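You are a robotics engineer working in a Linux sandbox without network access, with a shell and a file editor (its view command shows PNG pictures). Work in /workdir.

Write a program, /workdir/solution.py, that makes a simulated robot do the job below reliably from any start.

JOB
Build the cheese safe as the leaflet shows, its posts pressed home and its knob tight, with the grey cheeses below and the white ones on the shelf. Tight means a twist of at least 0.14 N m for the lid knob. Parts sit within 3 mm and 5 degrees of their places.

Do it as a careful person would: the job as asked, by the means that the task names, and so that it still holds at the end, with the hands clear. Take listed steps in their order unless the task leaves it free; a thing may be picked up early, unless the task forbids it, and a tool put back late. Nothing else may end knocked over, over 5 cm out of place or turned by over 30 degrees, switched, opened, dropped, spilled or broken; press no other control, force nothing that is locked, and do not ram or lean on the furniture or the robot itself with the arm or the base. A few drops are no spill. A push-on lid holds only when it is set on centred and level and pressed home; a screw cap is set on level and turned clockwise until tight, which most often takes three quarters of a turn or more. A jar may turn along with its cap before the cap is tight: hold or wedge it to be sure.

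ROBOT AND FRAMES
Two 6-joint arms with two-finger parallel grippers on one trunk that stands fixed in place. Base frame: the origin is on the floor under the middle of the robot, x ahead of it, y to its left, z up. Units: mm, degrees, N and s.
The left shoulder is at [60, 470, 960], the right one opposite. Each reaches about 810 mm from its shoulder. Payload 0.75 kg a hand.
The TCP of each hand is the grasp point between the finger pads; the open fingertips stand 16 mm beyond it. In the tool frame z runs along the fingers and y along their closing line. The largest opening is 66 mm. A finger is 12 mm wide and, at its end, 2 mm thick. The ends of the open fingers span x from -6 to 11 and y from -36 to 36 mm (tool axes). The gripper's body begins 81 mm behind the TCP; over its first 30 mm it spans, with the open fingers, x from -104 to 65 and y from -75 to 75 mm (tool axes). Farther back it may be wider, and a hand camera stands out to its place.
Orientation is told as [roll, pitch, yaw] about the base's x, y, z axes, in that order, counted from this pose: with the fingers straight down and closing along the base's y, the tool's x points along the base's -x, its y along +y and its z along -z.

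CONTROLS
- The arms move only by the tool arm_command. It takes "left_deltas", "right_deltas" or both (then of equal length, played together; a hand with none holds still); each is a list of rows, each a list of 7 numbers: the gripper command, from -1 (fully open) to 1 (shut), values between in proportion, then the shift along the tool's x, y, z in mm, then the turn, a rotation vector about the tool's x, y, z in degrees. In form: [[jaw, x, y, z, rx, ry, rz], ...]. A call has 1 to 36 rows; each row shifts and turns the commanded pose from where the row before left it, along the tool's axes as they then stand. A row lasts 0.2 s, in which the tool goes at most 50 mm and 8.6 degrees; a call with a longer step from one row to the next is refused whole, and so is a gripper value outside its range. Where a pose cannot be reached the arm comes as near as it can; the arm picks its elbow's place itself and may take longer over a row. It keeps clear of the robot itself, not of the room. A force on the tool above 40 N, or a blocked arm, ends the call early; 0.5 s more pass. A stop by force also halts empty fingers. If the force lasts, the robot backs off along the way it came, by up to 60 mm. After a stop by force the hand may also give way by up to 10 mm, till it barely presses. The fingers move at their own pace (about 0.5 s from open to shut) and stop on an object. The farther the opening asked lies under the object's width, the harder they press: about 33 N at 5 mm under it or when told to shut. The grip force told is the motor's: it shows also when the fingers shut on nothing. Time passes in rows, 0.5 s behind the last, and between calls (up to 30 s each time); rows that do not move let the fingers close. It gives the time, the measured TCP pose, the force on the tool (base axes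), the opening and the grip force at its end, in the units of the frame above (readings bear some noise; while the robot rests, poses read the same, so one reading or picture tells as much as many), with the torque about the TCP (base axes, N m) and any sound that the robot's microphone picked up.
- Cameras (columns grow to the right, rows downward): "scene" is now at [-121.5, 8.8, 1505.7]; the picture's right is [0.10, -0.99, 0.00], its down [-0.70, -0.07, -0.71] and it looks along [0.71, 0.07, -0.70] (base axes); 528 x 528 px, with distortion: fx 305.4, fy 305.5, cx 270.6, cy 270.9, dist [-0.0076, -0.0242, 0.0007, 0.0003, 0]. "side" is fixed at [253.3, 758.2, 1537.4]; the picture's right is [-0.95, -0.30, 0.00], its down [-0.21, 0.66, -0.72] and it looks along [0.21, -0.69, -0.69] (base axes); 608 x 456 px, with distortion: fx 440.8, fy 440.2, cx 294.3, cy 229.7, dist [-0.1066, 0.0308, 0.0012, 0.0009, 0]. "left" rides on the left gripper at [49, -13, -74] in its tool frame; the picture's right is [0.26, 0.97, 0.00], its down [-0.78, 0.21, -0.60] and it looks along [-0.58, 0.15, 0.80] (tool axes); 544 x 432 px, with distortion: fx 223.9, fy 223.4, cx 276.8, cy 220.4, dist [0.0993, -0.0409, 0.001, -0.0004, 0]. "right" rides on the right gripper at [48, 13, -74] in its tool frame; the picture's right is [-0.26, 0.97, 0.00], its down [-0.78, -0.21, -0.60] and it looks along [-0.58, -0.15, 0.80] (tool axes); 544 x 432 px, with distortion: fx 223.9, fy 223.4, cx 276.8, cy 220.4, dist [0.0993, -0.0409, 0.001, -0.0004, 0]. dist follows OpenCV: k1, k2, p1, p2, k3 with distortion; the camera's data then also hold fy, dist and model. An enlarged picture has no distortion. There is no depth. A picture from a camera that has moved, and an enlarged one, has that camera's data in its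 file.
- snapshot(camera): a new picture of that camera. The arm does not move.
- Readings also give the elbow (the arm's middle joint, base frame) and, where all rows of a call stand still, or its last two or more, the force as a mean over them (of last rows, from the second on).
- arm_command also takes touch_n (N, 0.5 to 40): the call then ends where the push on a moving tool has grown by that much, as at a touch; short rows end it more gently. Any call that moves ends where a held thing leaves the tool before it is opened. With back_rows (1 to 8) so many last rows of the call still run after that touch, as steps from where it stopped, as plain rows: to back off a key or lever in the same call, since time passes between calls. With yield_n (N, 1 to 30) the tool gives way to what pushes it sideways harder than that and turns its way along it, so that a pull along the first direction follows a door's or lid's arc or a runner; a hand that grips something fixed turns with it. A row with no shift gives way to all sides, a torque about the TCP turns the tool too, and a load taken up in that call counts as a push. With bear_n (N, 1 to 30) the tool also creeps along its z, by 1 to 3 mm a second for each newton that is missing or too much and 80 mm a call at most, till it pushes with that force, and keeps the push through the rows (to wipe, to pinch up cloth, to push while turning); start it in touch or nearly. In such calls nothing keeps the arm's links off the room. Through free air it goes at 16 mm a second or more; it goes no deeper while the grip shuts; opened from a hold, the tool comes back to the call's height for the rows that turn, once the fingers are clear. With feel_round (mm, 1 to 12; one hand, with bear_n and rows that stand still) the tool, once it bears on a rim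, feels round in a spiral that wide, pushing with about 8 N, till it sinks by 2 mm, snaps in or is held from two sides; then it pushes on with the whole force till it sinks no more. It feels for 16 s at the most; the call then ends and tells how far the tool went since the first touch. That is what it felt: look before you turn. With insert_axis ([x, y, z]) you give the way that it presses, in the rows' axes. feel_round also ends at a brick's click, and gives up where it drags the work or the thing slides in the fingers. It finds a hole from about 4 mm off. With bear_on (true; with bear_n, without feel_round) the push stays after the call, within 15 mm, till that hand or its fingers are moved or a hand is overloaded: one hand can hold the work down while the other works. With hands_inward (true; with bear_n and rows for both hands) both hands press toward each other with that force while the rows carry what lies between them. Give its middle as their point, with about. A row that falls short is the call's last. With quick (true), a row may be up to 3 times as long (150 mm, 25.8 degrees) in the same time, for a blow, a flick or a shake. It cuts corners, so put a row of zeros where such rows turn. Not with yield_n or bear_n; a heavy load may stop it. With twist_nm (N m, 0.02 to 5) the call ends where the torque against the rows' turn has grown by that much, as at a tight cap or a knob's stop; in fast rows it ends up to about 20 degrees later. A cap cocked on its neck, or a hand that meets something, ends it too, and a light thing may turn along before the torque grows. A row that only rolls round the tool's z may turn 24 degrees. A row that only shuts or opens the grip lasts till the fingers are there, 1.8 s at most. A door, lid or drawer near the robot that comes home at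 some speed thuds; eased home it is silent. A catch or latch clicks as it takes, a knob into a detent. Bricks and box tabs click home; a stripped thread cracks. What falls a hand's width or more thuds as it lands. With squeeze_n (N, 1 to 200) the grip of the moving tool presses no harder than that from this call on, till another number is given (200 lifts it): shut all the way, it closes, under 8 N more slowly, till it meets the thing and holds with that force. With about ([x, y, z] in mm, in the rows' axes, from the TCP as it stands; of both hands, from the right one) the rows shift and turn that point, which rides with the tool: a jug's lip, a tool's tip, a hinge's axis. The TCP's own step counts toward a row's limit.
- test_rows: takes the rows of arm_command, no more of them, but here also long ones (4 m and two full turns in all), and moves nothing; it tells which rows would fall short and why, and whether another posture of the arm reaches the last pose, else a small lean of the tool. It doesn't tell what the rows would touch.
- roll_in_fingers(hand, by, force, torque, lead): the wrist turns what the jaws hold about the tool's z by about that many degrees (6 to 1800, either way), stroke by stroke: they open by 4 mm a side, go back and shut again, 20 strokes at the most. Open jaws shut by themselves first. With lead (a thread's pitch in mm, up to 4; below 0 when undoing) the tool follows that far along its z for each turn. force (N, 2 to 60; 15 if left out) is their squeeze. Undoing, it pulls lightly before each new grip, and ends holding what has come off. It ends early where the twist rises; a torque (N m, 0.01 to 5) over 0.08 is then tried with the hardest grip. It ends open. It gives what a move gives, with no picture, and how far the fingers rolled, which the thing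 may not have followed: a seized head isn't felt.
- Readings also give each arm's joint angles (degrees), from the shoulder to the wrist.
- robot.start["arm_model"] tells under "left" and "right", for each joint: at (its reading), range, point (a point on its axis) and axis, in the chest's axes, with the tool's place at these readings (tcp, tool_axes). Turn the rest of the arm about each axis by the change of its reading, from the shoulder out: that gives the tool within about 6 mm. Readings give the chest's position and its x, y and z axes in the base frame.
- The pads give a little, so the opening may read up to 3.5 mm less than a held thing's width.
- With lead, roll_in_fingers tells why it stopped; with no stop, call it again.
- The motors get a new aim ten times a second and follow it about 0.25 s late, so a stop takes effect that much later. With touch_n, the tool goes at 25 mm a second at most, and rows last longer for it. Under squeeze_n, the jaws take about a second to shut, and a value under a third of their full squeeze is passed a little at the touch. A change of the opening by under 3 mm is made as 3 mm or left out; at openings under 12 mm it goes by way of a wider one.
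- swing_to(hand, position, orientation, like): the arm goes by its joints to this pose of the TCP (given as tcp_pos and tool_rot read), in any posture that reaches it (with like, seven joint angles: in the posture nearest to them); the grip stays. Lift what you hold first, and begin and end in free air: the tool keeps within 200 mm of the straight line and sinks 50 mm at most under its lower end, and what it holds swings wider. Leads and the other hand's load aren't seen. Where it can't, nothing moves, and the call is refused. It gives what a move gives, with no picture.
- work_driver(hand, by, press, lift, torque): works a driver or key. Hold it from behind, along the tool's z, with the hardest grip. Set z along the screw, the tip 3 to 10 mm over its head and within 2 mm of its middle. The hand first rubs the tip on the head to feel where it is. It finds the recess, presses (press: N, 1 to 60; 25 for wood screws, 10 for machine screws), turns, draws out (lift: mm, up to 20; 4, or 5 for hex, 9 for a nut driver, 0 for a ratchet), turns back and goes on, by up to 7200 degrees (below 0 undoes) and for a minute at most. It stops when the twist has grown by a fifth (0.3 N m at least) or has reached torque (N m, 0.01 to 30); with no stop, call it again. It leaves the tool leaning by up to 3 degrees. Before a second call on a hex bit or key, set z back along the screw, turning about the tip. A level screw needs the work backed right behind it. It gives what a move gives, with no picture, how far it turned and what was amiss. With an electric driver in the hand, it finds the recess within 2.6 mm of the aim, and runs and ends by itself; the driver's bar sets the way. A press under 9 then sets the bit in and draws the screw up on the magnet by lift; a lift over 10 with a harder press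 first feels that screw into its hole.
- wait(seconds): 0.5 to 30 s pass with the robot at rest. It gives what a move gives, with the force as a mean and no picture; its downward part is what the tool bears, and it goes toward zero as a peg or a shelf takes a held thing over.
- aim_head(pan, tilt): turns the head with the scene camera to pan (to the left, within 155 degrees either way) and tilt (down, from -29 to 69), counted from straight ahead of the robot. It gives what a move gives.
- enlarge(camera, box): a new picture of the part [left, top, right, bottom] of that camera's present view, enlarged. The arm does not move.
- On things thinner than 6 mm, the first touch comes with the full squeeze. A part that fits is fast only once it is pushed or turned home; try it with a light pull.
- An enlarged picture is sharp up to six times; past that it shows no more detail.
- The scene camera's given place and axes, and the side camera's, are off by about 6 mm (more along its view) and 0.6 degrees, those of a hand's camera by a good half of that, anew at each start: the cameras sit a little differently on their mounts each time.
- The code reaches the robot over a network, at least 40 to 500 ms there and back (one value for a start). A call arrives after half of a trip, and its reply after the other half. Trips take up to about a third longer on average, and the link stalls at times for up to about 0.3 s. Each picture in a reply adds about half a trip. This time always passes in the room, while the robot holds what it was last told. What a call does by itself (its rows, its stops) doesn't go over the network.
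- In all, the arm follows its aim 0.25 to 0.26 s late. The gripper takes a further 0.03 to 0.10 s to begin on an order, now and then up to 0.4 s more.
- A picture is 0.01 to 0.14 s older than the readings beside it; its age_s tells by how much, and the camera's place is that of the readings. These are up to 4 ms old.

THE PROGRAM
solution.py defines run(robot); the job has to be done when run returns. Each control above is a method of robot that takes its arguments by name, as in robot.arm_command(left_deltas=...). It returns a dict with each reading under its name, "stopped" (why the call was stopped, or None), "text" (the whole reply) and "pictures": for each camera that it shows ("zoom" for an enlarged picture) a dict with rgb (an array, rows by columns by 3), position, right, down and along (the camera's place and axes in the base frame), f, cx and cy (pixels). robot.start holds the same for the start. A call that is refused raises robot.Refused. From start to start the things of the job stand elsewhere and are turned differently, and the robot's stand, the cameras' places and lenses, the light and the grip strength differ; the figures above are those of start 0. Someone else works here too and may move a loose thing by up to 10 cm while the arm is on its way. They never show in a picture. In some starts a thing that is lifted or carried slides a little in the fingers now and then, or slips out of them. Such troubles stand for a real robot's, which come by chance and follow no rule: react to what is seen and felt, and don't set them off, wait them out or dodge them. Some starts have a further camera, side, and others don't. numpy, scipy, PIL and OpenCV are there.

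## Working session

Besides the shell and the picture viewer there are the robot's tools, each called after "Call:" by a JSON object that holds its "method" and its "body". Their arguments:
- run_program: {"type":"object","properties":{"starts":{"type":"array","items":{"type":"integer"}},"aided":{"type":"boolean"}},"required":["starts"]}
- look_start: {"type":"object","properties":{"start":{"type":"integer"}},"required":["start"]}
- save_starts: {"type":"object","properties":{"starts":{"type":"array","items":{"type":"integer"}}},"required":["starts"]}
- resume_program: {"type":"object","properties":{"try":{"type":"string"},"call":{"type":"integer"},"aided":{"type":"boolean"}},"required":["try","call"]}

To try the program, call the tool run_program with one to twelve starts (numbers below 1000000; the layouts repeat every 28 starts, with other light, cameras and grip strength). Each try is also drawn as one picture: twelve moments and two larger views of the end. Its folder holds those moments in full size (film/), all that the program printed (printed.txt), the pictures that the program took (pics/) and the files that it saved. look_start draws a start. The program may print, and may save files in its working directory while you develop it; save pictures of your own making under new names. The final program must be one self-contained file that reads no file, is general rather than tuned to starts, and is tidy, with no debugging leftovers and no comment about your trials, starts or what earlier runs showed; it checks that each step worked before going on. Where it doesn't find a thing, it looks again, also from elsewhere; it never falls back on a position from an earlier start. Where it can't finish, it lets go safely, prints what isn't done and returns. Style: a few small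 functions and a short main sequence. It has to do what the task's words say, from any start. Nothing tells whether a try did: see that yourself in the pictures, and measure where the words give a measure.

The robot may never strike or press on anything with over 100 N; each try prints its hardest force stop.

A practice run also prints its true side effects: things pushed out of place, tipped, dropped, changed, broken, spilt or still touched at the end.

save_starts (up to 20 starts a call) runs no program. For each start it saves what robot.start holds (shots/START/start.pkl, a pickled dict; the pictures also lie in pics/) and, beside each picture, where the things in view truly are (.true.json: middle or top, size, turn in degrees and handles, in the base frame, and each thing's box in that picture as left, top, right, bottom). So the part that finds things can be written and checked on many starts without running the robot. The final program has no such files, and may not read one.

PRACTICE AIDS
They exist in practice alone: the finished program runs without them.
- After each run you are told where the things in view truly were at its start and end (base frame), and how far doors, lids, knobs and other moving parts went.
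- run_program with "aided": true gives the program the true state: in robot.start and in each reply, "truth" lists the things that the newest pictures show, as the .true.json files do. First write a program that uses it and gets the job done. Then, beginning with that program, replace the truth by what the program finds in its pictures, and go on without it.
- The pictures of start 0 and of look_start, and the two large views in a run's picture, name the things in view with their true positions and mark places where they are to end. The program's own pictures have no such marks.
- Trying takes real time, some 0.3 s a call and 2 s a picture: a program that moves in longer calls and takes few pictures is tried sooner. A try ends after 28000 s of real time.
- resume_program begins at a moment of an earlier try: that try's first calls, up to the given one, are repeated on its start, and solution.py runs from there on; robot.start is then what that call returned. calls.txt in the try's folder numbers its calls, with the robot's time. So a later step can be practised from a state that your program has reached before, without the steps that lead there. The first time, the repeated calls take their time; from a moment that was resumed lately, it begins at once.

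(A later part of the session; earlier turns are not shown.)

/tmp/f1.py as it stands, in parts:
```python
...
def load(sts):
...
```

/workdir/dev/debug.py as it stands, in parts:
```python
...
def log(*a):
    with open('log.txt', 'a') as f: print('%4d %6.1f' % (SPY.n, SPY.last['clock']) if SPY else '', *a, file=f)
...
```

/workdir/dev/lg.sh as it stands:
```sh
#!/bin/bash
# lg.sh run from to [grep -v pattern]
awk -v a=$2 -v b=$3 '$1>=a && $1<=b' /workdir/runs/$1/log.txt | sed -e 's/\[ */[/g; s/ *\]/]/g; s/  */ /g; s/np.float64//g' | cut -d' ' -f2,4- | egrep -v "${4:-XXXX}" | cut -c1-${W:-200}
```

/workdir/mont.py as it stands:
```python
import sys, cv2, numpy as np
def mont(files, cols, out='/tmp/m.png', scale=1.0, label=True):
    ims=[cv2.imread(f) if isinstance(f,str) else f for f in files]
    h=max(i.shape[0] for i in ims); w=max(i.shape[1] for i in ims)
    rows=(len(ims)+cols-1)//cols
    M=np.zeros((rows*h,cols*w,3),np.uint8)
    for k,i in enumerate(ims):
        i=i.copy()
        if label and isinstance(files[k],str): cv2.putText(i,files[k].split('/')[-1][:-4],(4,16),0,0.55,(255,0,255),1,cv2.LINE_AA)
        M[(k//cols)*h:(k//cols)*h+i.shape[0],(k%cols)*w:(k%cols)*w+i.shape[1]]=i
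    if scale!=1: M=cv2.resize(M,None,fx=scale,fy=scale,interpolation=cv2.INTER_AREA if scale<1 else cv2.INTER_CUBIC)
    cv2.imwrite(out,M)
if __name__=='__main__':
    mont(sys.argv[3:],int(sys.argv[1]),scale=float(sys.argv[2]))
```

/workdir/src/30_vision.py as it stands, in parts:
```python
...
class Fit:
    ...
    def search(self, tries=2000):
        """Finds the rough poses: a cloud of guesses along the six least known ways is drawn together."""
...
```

```bash
cd /workdir; cat > dev/picks.py <<'E'
import re,sys,glob
pat=sys.argv[2]
for f in sorted(glob.glob(f'/workdir/runs/{sys.argv[1]}*/log.txt')):
    L=[re.sub(r' +',' ',re.sub(r'\[ +','[',l)).strip() for l in open(f)]
    for i,l in enumerate(L):
        if ' PLAN '+pat in l:
            j=next((k for k in range(i,len(L)) if "'free': False" in L[k] or 'TROUBLE' in L[k]),None)
            if j is None: continue
            mv=[x for x in L[i:j] if ' move ' in x]
            g=lambda x:re.search(r'err (\[.*?\])',x)[1]
            s=' '.join(l.split()[3:]).replace('final ','').replace(pat,'').replace('roll 180 ','').replace('cost','c').replace('grip','g').replace('tilt','t').replace('head','h').replace('spare','sp')
            s=re.sub(r'(\d)\.\d+',r'\1',s)
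            if 'TROUBLE' in L[j]: print(f[-10:-8],l.split()[0],s,'|',L[j][14:60]); continue
            k=next(k for k in range(j,len(L)) if '> put_in' in L[k] or 'TROUBLE' in L[k])
            fits=[x for x in L[j:k] if ' fit ' in x][-1:]
            r=lambda s:re.sub(r'(\d)\.\d+',r'\1',s)
            print(f[-10:-8],l.split()[0],s,'| e',r(g(mv[-1])),'lift',r(g(L[j])),re.search(r'F \[.* (\S+) *\] op (\S+)',L[j]).group(1,2),'|',' '.join(fits[0].split()[4:-3]) if fits else '', 'TROUBLE' if 'TROUBLE' in L[k] else '')
E
python3 dev/picks.py 023 'long panel' | cut -c1-190; python3 dev/picks.py 023 'lid' | grep -v "^48\|^34" | cut -c1-190
```

```text
28 812  left c 10 g [0. 57 119 ] t 60 h -82 -91 sp 19 50 slide 20 | e [1 -0 -1] lift [-3 -1 -27] ('-9.1', '6.0') | long :111/0.93 | long (1.8,6.0) 
28 887  right c 9 g [-0. -57 119 ] t 60 h 82 89 sp 17 98 slide 20 | e [-0 -0 -0] lift [-2 1 -14] ('-7.4', '6.0') | long :103/0.93 | long (4.2,6.3) 
29 563  left c 9 g [0. 7 119 ] t 60 h -82 -90 sp 22 57 slide 10 | e [3 -0 3 ] lift [1 0 8] ('-2.5', '4.7') | long :88/0.86 | long (14.4,8.0) 
29 616  left c 22 g [0. 28 125 ] t 51 roll 0 h -85 -90 sp 72 51 slide 0 | UBLE the long panel is not where it was @ miss
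29 638  left c 14 g [0. 53 125 ] t 50 roll 0 h -88 -90 sp 13 58 slide 10 | UBLE the long panel is not where it was @ miss
33 735  right c 11 g [-0. -82 118] t 70 h 84 88 sp 22 41 slide 30 | e [0 -0 0] lift [-0 -0 -12] ('-6.1', '5.4') | long :85/0.95 | long (3.7,3.8) 
33 793  left c 9 g [0. 7 119 ] t 60 h -83 -92 sp 16 117 slide 10 | e [-0 0 0] lift [-0 -2 5 ] ('-0.9', '4.8') | long :103/0.97 | long (1.3,0.8) 
34 827  right c 12 g [-0. -57 118] t 70 h 82 84 sp 19 49 slide 30 | e [0 0 0] lift [-3 2 -28] ('-11.5', '6.4') | long :85/0.95 | long (7.9,6.4) 
34 892  right c 11 g [-0. -82 119 ] t 60 h 81 84 sp 17 53 slide 30 | e [-1 0 -7] lift [-2 1 -8] ('-6.4', '6.0') | long :115/0.94 | long (5.7,6.0) 
34 1017  right c 10 g [-0. -82 118] t 70 h 81 84 sp 22 62 slide 30 | e [3 -0 1] lift [-3 6 -7] ('-7.1', '5.6') | long :73/0.86 | long (7.3,7.6) 
34 1093  left c 11 g [0. 57 119 ] t 60 h -82 -96 sp 12 94 slide 20 | e [1 -0 -5] lift [-4 -0 -29 ] ('-8.3', '6.4') | long :111/0.91 | long (7.5,6.2) 
40 589  left c 10 g [0. 57 119 ] t 60 h -82 -89 sp 16 57 slide 20 | e [1 0 -1] lift [0 -1 -0] ('-1.1', '5.0') | long :123/0.95 | long (1.9,0.8) 
40 659  right c 9 g [-0. -57 119 ] t 60 h 82 91 sp 19 88 slide 20 | e [0 -0 0 ] lift [-3 2 -12] ('-6.2', '5.8') | long :106/0.93 | long (4.7,5.3) 
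46 700  left c 10 g [0. 7 119 ] t 60 h -81 -91 sp 20 48 slide 10 | e [3 -0 9] lift [1 -0 9] ('-1.2', '4.8') | long :142/0.90 | long (4.8,2.2) 
46 771  right c 13 g [-0. -80 124] t 70 roll 0 h 83 89 sp 15 79 slide 20 | e [0 -0 0 ] lift [-3 2 -11] ('-8.', '5.9') | long :148/0.74 | long (7.2,6.5) 
47 590  left c 9 g [0. 7 119 ] t 60 h -81 -90 sp 21 56 slide 10 | e [0 0 -0] lift [-4 -1 2] ('-1.6', '4.9') | long :146/0.90 | long (2.2,0.8) 
47 651  right c 11 g [-0. -82 118] t 70 h 82 90 sp 19 88 slide 30 | e [1 -0 -3] lift [-3 5 -9] ('-6.5', '5.9') | long :74/0.97 | long (12.0,6.7) 
48 687  left c 7 g [0. 7 119 ] t 60 h -84 -83 sp 20 52 slide 10 | e [-0 -0 0] lift [0 -0 2] ('-1.8', '4.9') | long :108/0.88 | long (1.6,0.8) 
48 749  right c 9 g [-0. -57 119 ] t 60 h 82 97 sp 20 106 slide 20 | e [-0 -0 -2] lift [-3 2 -26] ('-9.6', '6.1') | long :125/0.83 | long (8.2,5.9) 
28 961  right c 4 g [-3 -5 33] t 52 roll 0 h 56 58 sp 264 37 se 0 | e [0 -0 0] lift [-3 -4 -6] ('-5.1', '6.8') | lid:8/0.50 | lid(1.2,0.3) 
33 857  right c 2 g [-3 -9 29] t 44 h 69 68 sp 248 45 se 0 | e [0 0 1] lift [-1 -1 -3] ('-4.6', '6.9') | lid:128/0.97 | lid(1.3,0.4) 
33 893  left c 2 g [-10 1 26 ] t 60 h -12 -12 sp 92 94 se 0 | e [0 0 0] lift [-0 1 -12] ('-4.7', '6.9') | lid:129/0.97 | lid(1.0,1.3) 
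40 722  right c 4 g [-4 -5 33] t 52 roll 0 h 56 51 sp 292 34 se 0 | e [0 -0 -0 ] lift [-1 -0 -5] ('-5.5', '7.0') | lid:6/0.50 | lid(1.4,0.5) TROUBLE
46 839  right RELAY c 4 g [-3 -5 33] t 52 roll 0 h 59 59 sp 275 24 se 0 | e [1 -0 2] lift [-1 -2 -5] ('-4.6', '7.0') | lid:5/0.20 | lid(2.7,0.5) TROUBLE
46 961  left c 2 g [-2 6 33] t 20 h -81 -72 sp 44 54 se 0 | e [-0 -0 0] lift [-1 -0 -8] ('-4.4', '7.0') | lid:90/0.91 | lid(0.3,1.4) 
47 711  left c 4 g [-4 -2 34. ] t 44 roll 0 h -59 30 sp 53 57 se 0 | UBLE the lid is not where it was @ miss<grasp<
47 732  left c 4 g [-3 -9 28] t 50 h -20 -110 sp 34 45 se 0 | e [0 0 0] lift [-2 6 -20] ('-5.4', '7.0') | lid:130/0.96 | lid(1.5,2.0) 
47 804  left c 4 g [-8 -4 29] t 44 h -61 30 sp 55 59 se 0 | e [0 -1 2] lift [0 0 0] ('-5.4', '7.0') | lid:138/0.96 | lid(2.8,0.5) 
47 869  left c 4 g [-4 -2 34. ] t 44 roll 0 h -61 30 sp 47 58 se 0 | e [-0 -0 1] lift [-0 0 0] ('-4.7', '7.0') | lid:11/0.36 | lid(0.8,0.3) TROUBLE
47 928  left c 2 g [-6 -0. 33] t 19 h -0 -0 sp 54 58 se 0 | e [0 -0 1] lift [-2 -0 1] ('-4.8', '7.0') | lid:116/0.92 | lid(0.6,0.7) 
```

```bash
cd /workdir; W=190 dev/lg.sh 023_start38 540 600 "fit \['.[0-9]*'\] .*post" | awk '/STEP 11/,0' | head -60
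```

```text
550 STEP 11 white cheese
550 > choose
550 PLAN white cheese left final cost 2.2 grip [-0.18 0.49 23.21] tilt 52 roll 0 head -69 -79 spare 202 54 slide 0
552 move r 20 at [411.2 -690.3 1134.8] err [0.6 -1.23 -0.34] [0.45 0.13 0.47] F [2.2 -0.8 1.7] op 66.1 
552 > grasp
553 move l 31 at [509.9 301.4 874.7] err [-1.48 1.57 0.3] [0.12 -0.09 0.63] F [-0.1 0.4 0.8] op 64.4 
555 move l 3 at [511.2 291.8 840.2] err [-3.06 -0.69 -0.6] [0.18 0.32 0.3] F [-1.8 0.2 0.8] op 64.4 
557 move l 3 at [512.6 285.4 805.4] err [-4.38 0.27 -1.83] [0.2 0.5 0.07] F [-1.2 0.2 1.7] op 64.4 
558 move l 1 at [514.9 285.4 804.2] err [-2.06 0.27 -2.94] [0.19 0.74 0.27] F [-1.4 0.3 0.7] op 64.4 
559 move l 1 at [517.6 285.4 810.4] err [0.65 0.22 3.17] [0.18 -0.18 0.2] F [-0.1 0. -1.9] op 64.4 
560 move l 1 at [516.8 285.2 806.5] err [-0.16 0.09 -0.66] [0.13 -0.3 -0.17] F [-0.4 0.2 1.8] op 64.4 
563 move l 4 at [511.9 287. 845.8] err [-4.87 1.73 -0.46] [0.23 0.34 0.24] F [2.8 -0.3 -1.9] op 47.8 {'free': False}
564 fit ['l221'] white:72/0.83 | white(0.5,0.5) | chi 0
564 > put_in
565 TEXT arm_command stopped in row 10 (left hand): the held thing left the tool; the commanded pose is now the measured one ['heard: thud', 'stopped in row 10 (left hand): the held thing le
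566 TROUBLE stopped in row 10 (left hand): the held thing left the tool; the commanded pose is now the measured one @ drive<travel<put_in<mount
567 > withdraw
569 move l 5 at [496.5 325.6 1066.9] err [-1.05 1.93 2.46] [0.21 -0.08 -0.1] F [-0.1 -0.2 -1.3] op 15.1 {'free': False}
569 > withdraw
570 move l 15 at [409.1 690.1 1138.5] err [-1.56 1.01 3.36] [0.1 -0.29 0.27] F [0.5 0. -1.2] op 15.1 
574 fit ['s889'] white:17/0.76 | white(17.4,0.2) | chi 20
574 > choose
574 TROUBLE the white cheese is out of reach @ choose<mount<_run_code
574 > withdraw
574 > withdraw
574 > choose
574 TROUBLE the white cheese is out of reach @ choose<mount<_run_code
574 > withdraw
574 > withdraw
574 > choose
574 TROUBLE the white cheese is out of reach @ choose<mount<_run_code
574 > withdraw
574 > withdraw
574 > choose
574 TROUBLE the white cheese is out of reach @ choose<mount<_run_code
574 > withdraw
574 > withdraw
574 > choose
574 TROUBLE the white cheese is out of reach @ choose<mount<_run_code
574 > withdraw
574 > withdraw
574 > choose
574 TROUBLE the white cheese is out of reach @ choose<mount<_run_code
574 GAVE UP white cheese
574 > withdraw
574 > withdraw
578 TRUTH [('base', 520.0, 33.0, 805.0, 0, -89.0), ('end panel', 518.0, 123.0, 890.0, 0, 1.0), ('long panel', 665.0, 280.0, 848.0, 0, -90.0), ('end panel', 521.0, -58.0, 890.0, 0, -179.0), (
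578 END 7 troubles
```

```bash
cd /workdir; W=190 dev/lg.sh 023_start50 0 900 "fit \['.[0-9]*'\] .*post" | awk '/STEP 7/,0' | head -60
```

```text
297 STEP 7 grey cheese
297 > choose
297 PLAN grey cheese left RELAY cost 1.3 grip [-0.73 4.13 19.66] tilt 36 roll 180 head -78 -19 spare 111 117 slide 0
299 move r 41 at [411.6 -689.8 1141.1] err [0.99 -0.75 5.91] [-0.23 -0.54 0.56] F [2.4 -1.4 1.9] op 58.9 
299 > grasp
300 move l 15 at [505.3 111.9 876.1] err [-0.77 -0.09 -0.57] [-0.48 -0.03 0.38] F [-3.5 1.1 -0.7] op 65.9 
302 move l 3 at [508.2 106.6 841.9] err [0.84 0.37 0.9] [-0.12 -0.5 -0.15] F [-2.9 1.4 0.8] op 65.9 
304 move l 4 at [509.7 100.2 805.4] err [1.05 -0.28 0.04] [-0.14 -0.58 -0.21] F [-0.8 1.8 0.7] op 65.9 
307 move l 4 at [510.9 99.1 845.9] err [0.01 -0.25 0.81] [-0.29 -0.13 0.36] F [-0.1 -0.1 -2.] op 48.0 {'free': False}
308 fit ['l221'] grey :69/0.94 | grey (6.0,2.2) | chi 17
308 > put_in
310 move l 55 at [388.1 -6.4 841.9] err [0.89 -0.3 0.8] [-0.11 -0.19 0.8] F [0.8 -0.4 0.8] op 48.0 
312 TEXT arm_command None ["right hand out of reach, approached as far as the arm can: row 29 (row 29: the arm would meet the robot's body; short by 11.0 mm and 0.0 degrees)"] None
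313 TROUBLE the arm fell short @ drive<travel<watch<put_in
314 > withdraw
315 move l 1 at [387.7 -7.9 843.4] err [1.81 -1.7 2.02] [0.17 -0.5 -0.25] F [-0.3 -0.2 -2.8] op 48.0 {'free': False}
315 > withdraw
315 > put_in
316 move l 1 at [388. -6.9 842.1] err [0.72 -0.76 0.98] [0.34 -0.58 -0.37] F [0.8 -3.1 -2.8] op 48.0 
317 TEXT arm_command None ["right hand out of reach, approached as far as the arm can: row 1 (row 1: the arm would meet the robot's body; short by 11.0 mm and 0.0 degrees)"] None
318 TROUBLE the arm fell short @ drive<travel<watch<put_in
319 > withdraw
320 move l 1 at [388.3 -6.4 842.9] err [0.89 0.3 0.78] [0.23 -0.3 -0.25] F [1.4 -2.4 -1.3] op 48.0 {'free': False}
320 > withdraw
320 > put_back
320 > put_in
322 move l 55 at [508.8 102.7 852.] err [-0.64 1.8 -1.08] [0.36 -0.17 -0.14] F [0.5 1. 1.2] op 48.0 
323 move r 11 at [303.2 44.2 922.] err [-0.73 2.75 0.25] [0.17 0.04 0.03] F [-0.5 -2.8 1.4] op 65.9 
323 > line_up
326 fit ['l221', 's1756', 'r571'] grey :141/0.78 | grey (5.1,6.8) | chi 25
327 move l 2 at [509.3 99.3 841.6] err [0.31 -0.42 -1.72] [0.46 -0.18 -0.31] F [1.6 -0.7 0.2] op 48.0 
330 fit ['l221', 's1756', 'r571'] grey :150/0.89 | grey (1.1,5.1) | chi 14
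331 move l 2 at [509.8 97. 839.5] err [1.12 -1.63 0.79] [-0.55 -0.05 0.52] F [0.6 -0.2 -2.3] op 48.0 
332 move l 1 at [510.1 97.5 841.] err [1.44 -1.18 2.34] [-0.24 -0.13 0.35] F [-0.4 0.5 -2.3] op 48.0 
333 move l 1 at [508.2 98.8 836.8] err [-0.44 0.09 -1.91] [-0.01 -0.16 0.01] F [0.9 -0.1 0.] op 48.0 
336 fit ['l221', 's1753', 'r571'] grey :146/0.92 | grey (1.0,3.3) | chi 4
336 REL None () [0.43 -0.95 30.23 -3.18 0.98 -0.52]
336 TRUE in base [-10. 169.9 4.] tilt 5 yaw 3.0 | believed [0.7 -0.1 46.2] | base [517.0, -70.0, 805.0] -91.0 [509.2 96.4 785.7]
336 > sink
337 move l 3 at [509.1 97.3 827.2] err [0.68 -1.11 -0.25] [-0.44 0.02 -0.08] F [-2.5 2.5 -0.1] op 48.0 {'free': False}
340 fit ['l221', 's1756', 'r571'] grey :139/0.91 | grey (0.6,1.6) | chi 1
340 REL True (np.int64(21),) [1.57 -1.84 21.22 -1.73 0.59 -0.26]
340 TRUE in base [-7.9 168.9 -5.] tilt 2 yaw 3.0 | believed [1.7 -1.4 37.2] | base [517.0, -70.0, 805.0] -91.0 [509.2 96.4 785.7]
340 > sink
341 move l 3 at [508.9 99.2 812.3] err [0.5 0.8 -1.89] [-0.02 0.31 0.21] F [-0.1 -0.1 0.8] op 48.0 {'free': False}
344 fit ['l221', 's1756', 'r571'] grey :138/0.77 | grey (2.5,9.0) | chi 22
344 REL False (np.int64(8),) [1.01 2.79 4.42 8.91 1.07 2.68]
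344 TRUE in base [-10. 169.9 -21.] tilt 1 yaw 4.0 | believed [1.4 0.3 20.2] | base [517.0, -70.0, 805.0] -91.0 [509.2 96.4 785.7]
346 move l 4 at [507.8 98.4 850.7] err [-0.19 -0.46 0.83] [-0.29 -0.13 0.05] F [0.4 -0.7 -2.5] op 48.0 {'free': False}
346 > line_up
349 fit ['l221', 's1756', 'r571'] grey :151/0.91 | grey (1.7,5.6) | chi 12
350 move l 2 at [507.6 97.8 838.] err [-0.92 -0.71 -0.4] [0.03 0.06 0.] F [0.2 -0.9 -0.3] op 48.0 
351 move l 1 at [507.3 97.6 838.] err [-1.22 -0.91 -0.4] [0.05 -0.01 -0.13] F [-2.8 1.5 0.7] op 48.0 
352 move l 1 at [508.7 98. 838.8] err [0.18 -0.49 0.46] [-0.36 0.08 -0.06] F [-2.4 0.6 0.] op 48.0 
355 fit ['l221', 's1753', 'r571'] grey :146/0.94 | grey (0.6,1.9) | chi 1
355 REL None () [0.85 -0.78 31.93 -2.02 0.74 -0.07]
355 TRUE in base [-9. 169.9 5.] tilt 3 yaw 1.0 | believed [1.1 -0.2 47.9] | base [517.0, -70.0, 805.0] -91.0 [509.2 96.4 785.7]
355 > sink
356 move l 3 at [507. 99.1 826.4] err [-1.54 0.72 -1.07] [0.05 0.34 0.35] F [-1.4 0.3 -0.5] op 48.0 {'free': False}
359 fit ['l221', 's1756', 'r571'] grey :143/0.91 | grey (0.4,1.1) | chi 0
```

```bash
cd /workdir; W=210 dev/lg.sh 023_start54 0 900 "fit \['.[0-9]*'\] .*post|move|> (sink|line|with)" | awk '/STEP 6/,0' | head -48; dev/lg.sh 023_start54 0 900 | grep "move" | awk '$1>=255 && $1<=290' | cut -c1-120
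```

```text
253 STEP 6 grey cheese
253 > choose
253 PLAN grey cheese left final cost 1.7 grip [-3.99 -1.45 19.07] tilt 44 roll 180 head 19 -90 spare 318 33 slide 0
255 > grasp
259 fit ['l221'] base:35/0.91 shelf:167/0.81 white:18/1.00 grey :50/0.62 end p:7/0.86 white:18/1.00 grey :50/0.48 | hand(0.6,0.3) grey (0.2,0.6) | chi 4
260 TEXT arm_command None ["left hand out of reach, approached as far as the arm can: row 1 (row 1: the arm would meet the robot's body; short by 4.0 mm and 0.0 degrees)"] None
261 TROUBLE the arm fell short @ drive<glide<settle<grasp
263 > choose
263 PLAN grey cheese left final cost 1.7 grip [-3.99 -1.45 19.07] tilt 44 roll 180 head 18 -90 spare 319 33 slide 0
263 > grasp
267 fit ['l221'] base:30/0.90 shelf:167/0.82 white:18/1.00 grey :48/0.65 end p:5/0.60 white:18/0.94 grey :51/0.45 | | chi 1
271 fit ['l221'] shelf:101/0.88 white:28/1.00 grey :31/0.39 grey :66/0.48 | grey (0.0,0.6) | chi 1
271 fit ['l221'] shelf:105/0.89 white:29/1.00 grey :66/0.47 | grey (0.0,0.8) | chi 1
274 fit ['l221'] grey :64/0.92 | grey (7.7,2.7) | chi 27
274 > put_in
282 fit ['l221', 's1813', 'r571'] grey :154/0.73 | grey (2.4,7.2) | chi 8
289 fit ['l221', 's1813', 'r571'] grey :150/0.73 | grey (1.1,2.5) | chi 2
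296 fit ['l221', 's1813', 'r571'] grey :150/0.75 | grey (3.0,7.8) | chi 13
303 fit ['l221', 's1813', 'r571'] grey :151/0.85 | grey (2.8,7.7) | chi 14
310 fit ['l221', 's1813', 'r571'] grey :154/0.94 | grey (2.0,0.4) | chi 4
314 REL None () [0.72 2.9 27.62 1.73 -0.5 -0.03]
314 TRUE in base [2.8 -46. 44.] tilt 3 yaw -44.0 | believed [2.1 -46.4 43.6] | base [519.0, 30.0, 805.0] -91.0 [521.1 32.1 825.2]
318 fit ['l221', 's1813', 'r571'] grey :163/0.92 | grey (0.3,0.7) | chi 1
322 fit ['l221', 's1813', 'r571'] grey :157/0.94 | grey (0.2,0.4) | chi 1
326 fit ['l221', 's1813', 'r571'] grey :161/0.94 | grey (0.4,0.6) | chi 1
330 fit ['l221', 's1813', 'r571'] grey :153/0.94 | grey (0.4,0.7) | chi 1
334 fit ['l221', 's1813', 'r571'] grey :152/0.94 | | chi 0
334 REL False ((-1.0),) [1.43 -1.3 18.59 1.17 -0.8 -0.09]
334 TRUE in base [-1.2 -46. 35.] tilt 2 yaw -45.0 | believed [-1.9 -45.6 34.6] | base [519.0, 30.0, 805.0] -91.0 [521.1 32.1 825.3]
339 fit ['l221', 's1813', 'r571'] grey :165/0.75 | hand(0.7,0.0) grey (1.0,1.5) | chi 12
346 fit ['l221', 's1813', 'r571'] grey :152/0.95 | grey (1.1,0.7) | chi 2
353 fit ['l221', 's1813', 'r571'] grey :153/0.89 | grey (2.4,1.6) | chi 7
360 fit ['l221', 's1813', 'r571'] grey :148/0.76 | grey (1.2,5.0) | chi 8
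367 fit ['l221', 's1813', 'r571'] grey :144/0.92 | grey (1.0,3.1) | chi 5
371 REL None () [-9.74 -20.61 0.11 0.53 -0.16 0.23]
371 TRUE in base [-13.5 -31.2 26.] tilt 9 yaw -45.0 | believed [-16.2 -28.7 16.1] | base [519.0, 30.0, 805.0] -91.0 [521.1 32. 825.4]
375 fit ['l221', 's1813', 'r571'] grey :140/0.84 | grey (3.7,1.5) | chi 21
379 fit ['l221', 's1813', 'r571'] grey :141/0.72 | grey (1.9,4.5) | chi 8
383 fit ['l221', 's1813', 'r571'] grey :147/0.84 | grey (1.9,6.3) | chi 12
383 REL False ((-1.0),) [-3.78 -8.74 26.55 5.8 -6.16 -0.45]
383 TRUE in base [-8. -36. 43.] tilt 9 yaw -45.0 | believed [-7.8 -36.3 42.4] | base [519.0, 30.0, 805.0] -90.0 [520.5 31.7 825.1]
385 TROUBLE the grey cheese does not go in @ put_in<mount<_run_code
387 > put_in
387 TROUBLE there is no clear way @ travel<put_in<mount
389 > put_back
389 > put_in
389 TROUBLE there is no clear way @ travel<put_in<put_back<recover
391 > put_back
255 move r 51 at [408.3 -690.9 1135.5] err [-2.32 -1.75 0.32] [-0.19 0.46 -0.39] F [1.7 0.2 -0.4] op 43.7 
256 move l 9 at [334.8 266.5 872.8] err [1.27 -0.7 1.48] [-0.19 -0.1 -0.15] F [1.6 -2.3 -0.6] op 63.7 
258 move l 4 at [339.4 270. 835.7] err [-0.28 0.5 -0.78] [0.2 0.15 -0.15] F [0. 0.4 2.] op 63.7 
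263 move l 6 at [328.8 266.2 898.5] err [1.92 -0.72 1.67] [-0.31 -0.16 0.38] F [0.1 0.5 -1.5] op 63.7 {'free': False}
264 move l 2 at [333. 265.8 871.9] err [0.06 -1.83 0.75] [-0.21 -0.04 0.23] F [0.5 -0.1 1.5] op 63.7 
266 move l 4 at [337.7 271.2 835.] err [-1.64 1.45 -1.35] [0.53 0.47 0.09] F [-0.6 0.7 1.8] op 63.7 
268 move l 3 at [345.6 270.1 805.7] err [-0.34 -1.93 4.] [-0.32 -0.28 0.03] F [-1.1 0.8 2.3] op 63.7 
269 move l 1 at [345.3 271. 803.5] err [-0.6 -0.99 1.78] [-0.3 -0.16 -0.22] F [-0.1 -0.7 1.1] op 63.7 
270 move l 1 at [346. 272.1 803.3] err [0.05 0.06 1.62] [-0.09 -0.29 0.42] F [-1.1 1.3 0.1] op 63.7 
273 move l 4 at [347.5 271.4 846.6] err [1.52 -0.31 2.96] [-0.25 -0.4 0.31] F [-0.1 0.5 -2.7] op 48.9 {'free': False}
277 move l 52 at [522. -9.9 865.6] err [1.43 0.87 -0.45] [0.26 0.06 0.34] F [-1.8 1.7 0.1] op 48.9 
279 move r 19 at [521.7 -225.4 932.4] err [0.61 -0.95 -1.] [-0.18 0.06 -0.34] F [0.8 0.5 0.] op 65.8 
283 move l 2 at [518.2 -13.7 861.] err [-1.63 -1.95 0.89] [-0.02 0.17 -0.11] F [-4.5 3.4 -0.3] op 48.9 
284 move l 1 at [521.4 -11.4 862.] err [1.59 0.36 1.88] [0.19 -0.31 0.15] F [3. -2.9 -2.6] op 48.9 
285 move l 1 at [521.6 -11.6 860.1] err [1.86 0.14 -0.02] [0.09 -0.24 0.48] F [6.4 -4.6 -1.5] op 48.9 
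286 move l 1 at [517.6 -10.4 859.3] err [-2.18 1.37 -0.75] [0.36 0.52 -0.35] F [-1.5 0.5 -2.2] op 48.9 
290 move l 1 at [518.9 -12.8 857.2] err [-0.72 -1.19 1.53] [-0.11 0.03 0.06] F [5.2 -3.4 -0.8] op 48.9 
```

```bash
cd /workdir/runs/023_start54; ../../dev/lg.sh 023_start54 310 337 | grep move | cut -c1-130; python3 ../../mont.py 3 0.5 ov/0271.jpg ov/0274.jpg ov/0316.jpg ov/0317.jpg ov/0318.jpg ov/0333.jpg ov/0334.jpg ov/0370.jpg ov/0371.jpg
```

```text
311 move l 2 at [521.4 -14.5 877.3] err [1.24 -1. 23.9] [-1.16 -1.26 -0.22] F [-4.2 3.3 2.9] op 48.1 
312 move l 3 at [522.6 -15.1 874.8] err [2.5 -1.65 21.36] [-1.16 -1.44 -0.19] F [-1. 0.6 2.3] op 48.1 
313 move l 2 at [520.1 -14.9 859.1] err [-0.06 -1.41 5.68] [-0.72 -0.29 -0.11] F [-0.5 0.9 0.3] op 48.1 
314 move l 1 at [522. -14.7 877.] err [1.84 -1.18 23.6] [-1.07 -1.45 -0.03] F [-5.4 4.3 2.2] op 48.1 
315 move l 6 at [523. -18.5 873.] err [2.89 -5.01 24.58] [-2.1 -1.83 -0.26] F [-6.8 6.4 1.8] op 48.1 {'free': False}
319 move l 13 at [519.7 -13.3 866.9] err [-0.48 0.43 18.7] [-1.12 -0.96 -0.33] F [-8. 7.5 3.] op 48.1 {'push': (0, 0, -2), 'free':
323 move l 13 at [521.1 -15.2 871.8] err [0.99 -1.62 23.54] [-1.51 -1.63 -0.17] F [-1.4 1.5 4.] op 48.1 {'push': (0, 0, -2), 'free
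327 move l 13 at [518.4 -13.7 863.1] err [-1.77 -0.01 14.61] [-0.97 -0.83 -0.22] F [-7.3 5.9 3.5] op 48.1 {'push': (0, 0, -2), 'fr
331 move l 13 at [518.5 -13.7 867.5] err [-1.57 -0.11 19.34] [-0.93 -0.75 -0.04] F [-2.9 2. 3.5] op 48.1 {'push': (0, 0, -2), 'fre
336 move l 1 at [517.4 -14.8 867.7] err [-0.71 -0.69 4.38] [-0.19 0.2 -0.18] F [0.9 -0.4 -1.1] op 48.1 {'free': False}[ WARN:0@0.043] global loadsave.cpp:275 findDecoder imread_('ov/0370.jpg'): can't open/read file: check file path/integrity
[ WARN:0@0.044] global loadsave.cpp:275 findDecoder imread_('ov/0371.jpg'): can't open/read file: check file path/integrity
Traceback (most recent call last):
  File "/workdir/runs/023_start54/../../mont.py", line 14, in <module>
    mont(sys.argv[3:],int(sys.argv[1]),scale=float(sys.argv[2]))
    ~~~~^^^^^^^^^^^^^^^^^^^^^^^^^^^^^^^^^^^^^^^^^^^^^^^^^^^^^^^^
  File "/workdir/runs/023_start54/../../mont.py", line 4, in mont
    h=max(i.shape[0] for i in ims); w=max(i.shape[1] for i in ims)
  File "/workdir/runs/023_start54/../../mont.py", line 4, in <genexpr>
    h=max(i.shape[0] for i in ims); w=max(i.shape[1] for i in ims)
          ^^^^^^^
AttributeError: 'NoneType' object has no attribute 'shape'
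```

View /tmp/m.png

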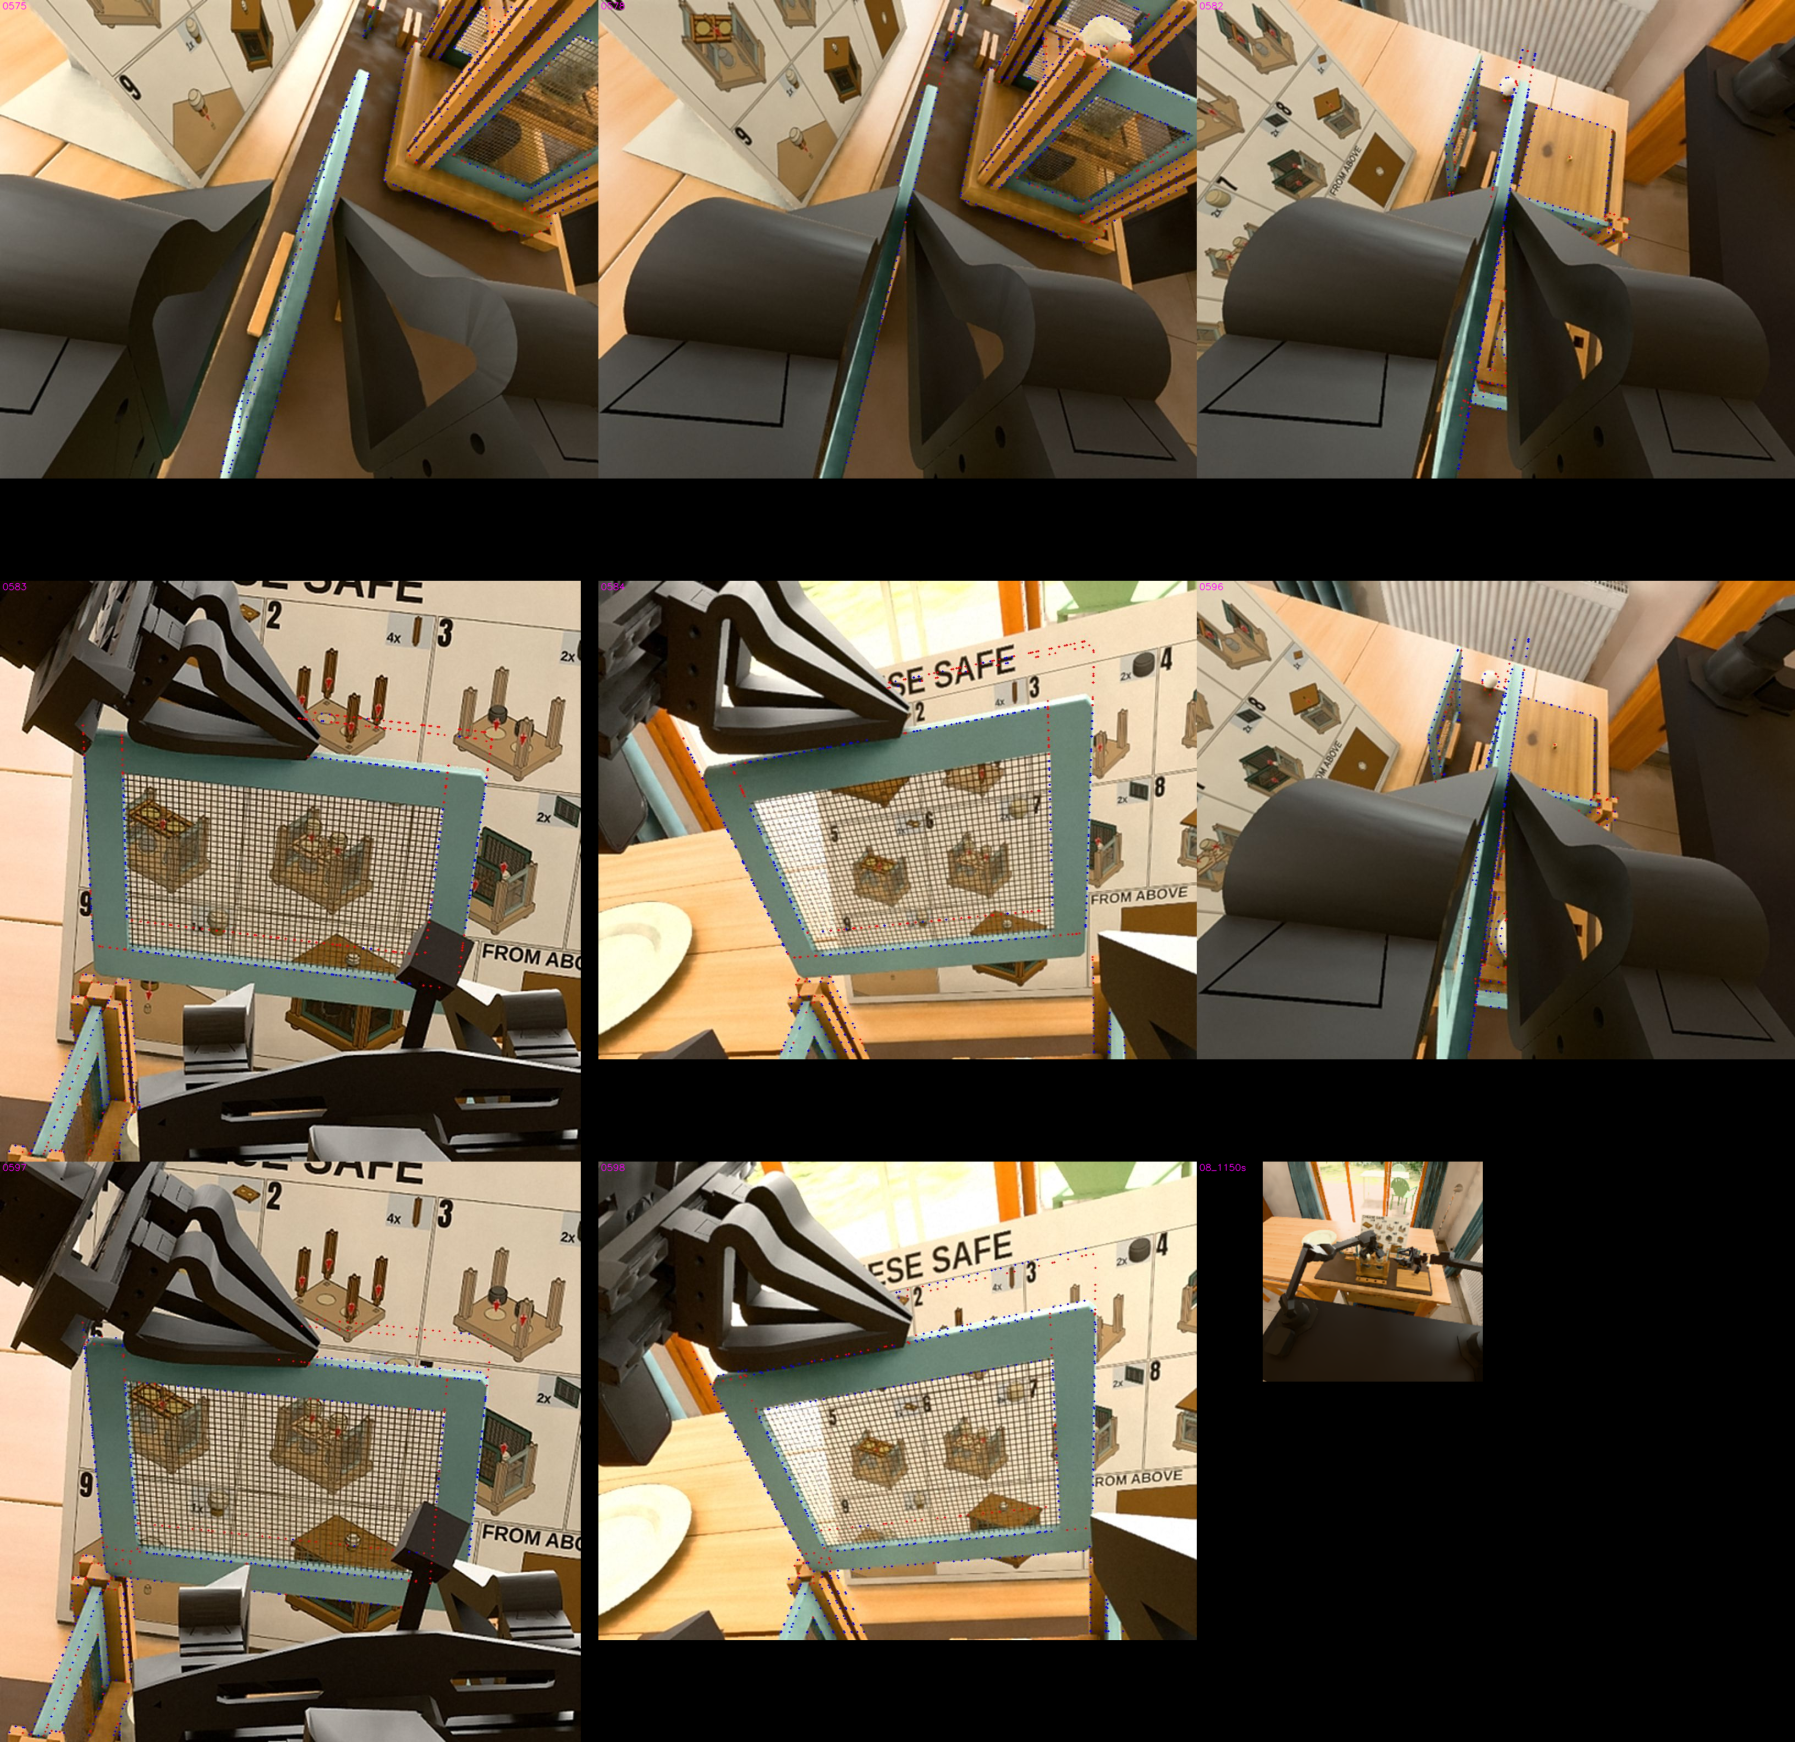

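```bash
cd /workdir/runs/023_start54; python3 ../../mont.py 3 0.45 ov/0271.jpg ov/0274.jpg ov/0316.jpg ov/0317.jpg ov/0318.jpg ov/0334.jpg
```

```text
(no output)
```

View /tmp/m.png

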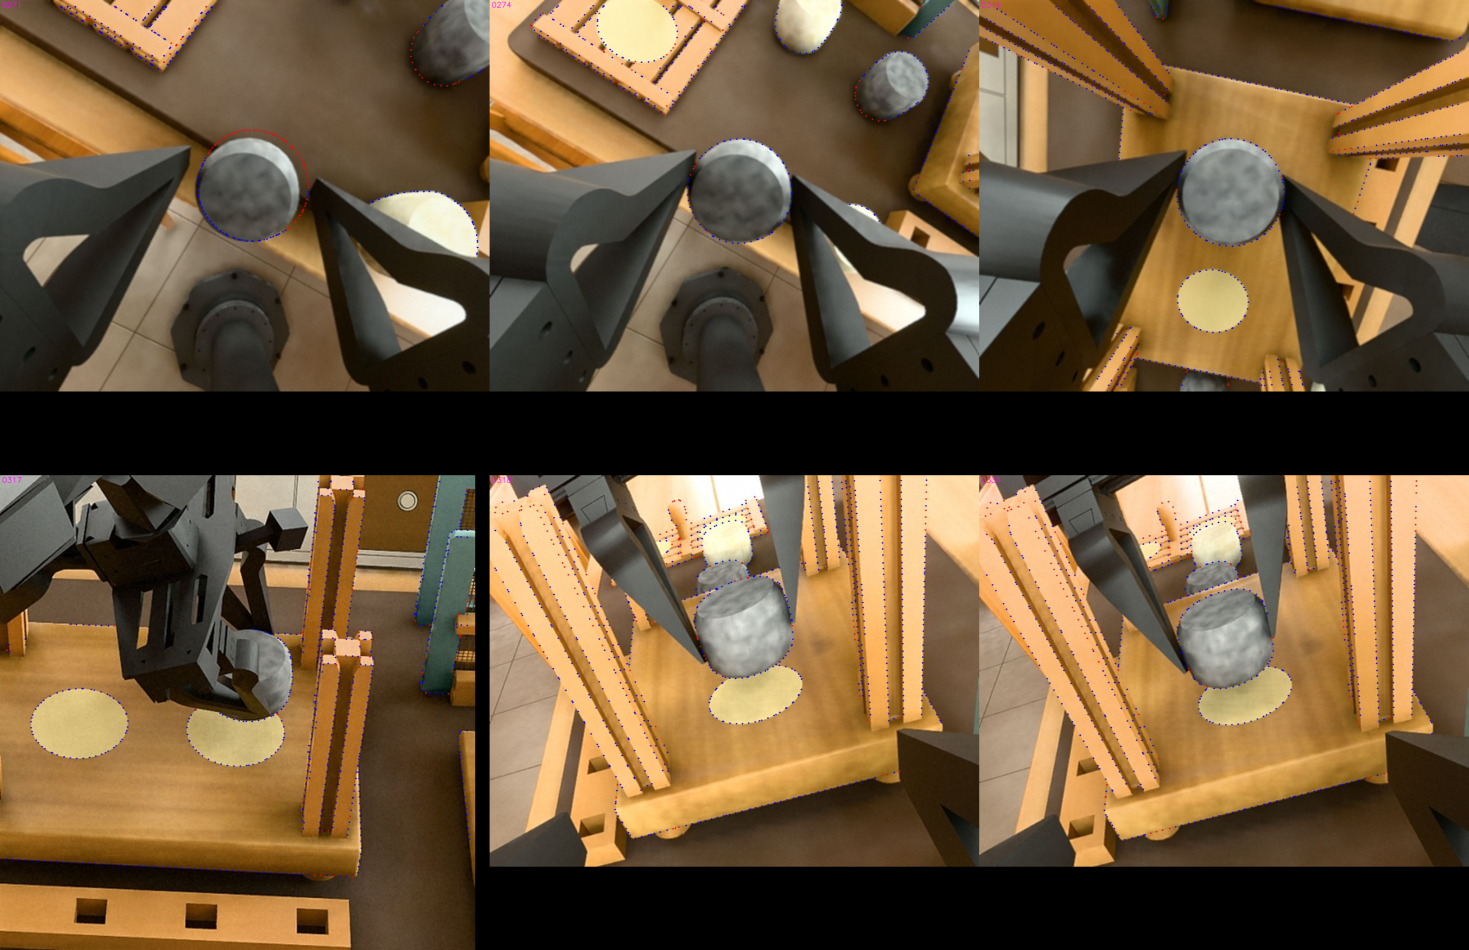

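```bash
cd /workdir; python3 mont.py 2 1 start0/pics/000_scene.png start0/pics/000_side.png; python3 - <<'E'
import json,numpy as np,cv2
for c in ('scene','side'):
    d=json.load(open(f'/workdir/start0/pics/000_{c}.json')); print({k:v for k,v in d.items() if k in('position','right','down','along','f','cx','cy','dist')})
E
grep -h "robot's body\|meet the" runs/0*/log.txt | cut -c1-200 | sed 's/^ *[0-9]* *[0-9.]* //' | sort | uniq -c | sort -rn | head
```

```text
{'position': [-121.5, 8.8, 1505.7], 'right': [0.1023, -0.9948, 0.0], 'down': [-0.6965, -0.0716, -0.714], 'along': [0.7102, 0.073, -0.7002], 'f': 305.4, 'cx': 270.6, 'cy': 270.9, 'dist': [-0.0076, -0.0242, 0.0007, 0.0003, 0]}
{'position': [253.3, 758.2, 1537.4], 'right': [-0.9543, -0.2987, 0.0], 'down': [-0.2075, 0.6629, -0.7194], 'along': [0.2149, -0.6866, -0.6946], 'f': 440.8, 'cx': 294.3, 'cy': 229.7, 'dist': [-0.1066, 0.0308, 0.0012, 0.0009, 0]}
      1 TEXT arm_command None ["right hand out of reach, approached as far as the arm can: row 29 (row 29: the arm would meet the robot's body; short by 11.0 mm and 0.0 degrees)"] None
      1 TEXT arm_command None ["right hand out of reach, approached as far as the arm can: row 1 (row 1: the arm would meet the robot's body; short by 11.0 mm and 0.0 degrees)"] None
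      1 TEXT arm_command None ["left hand out of reach, approached as far as the arm can: row 1 (row 1: the arm would meet the robot's body; short by 4.0 mm and 0.0 degrees)"] None
```

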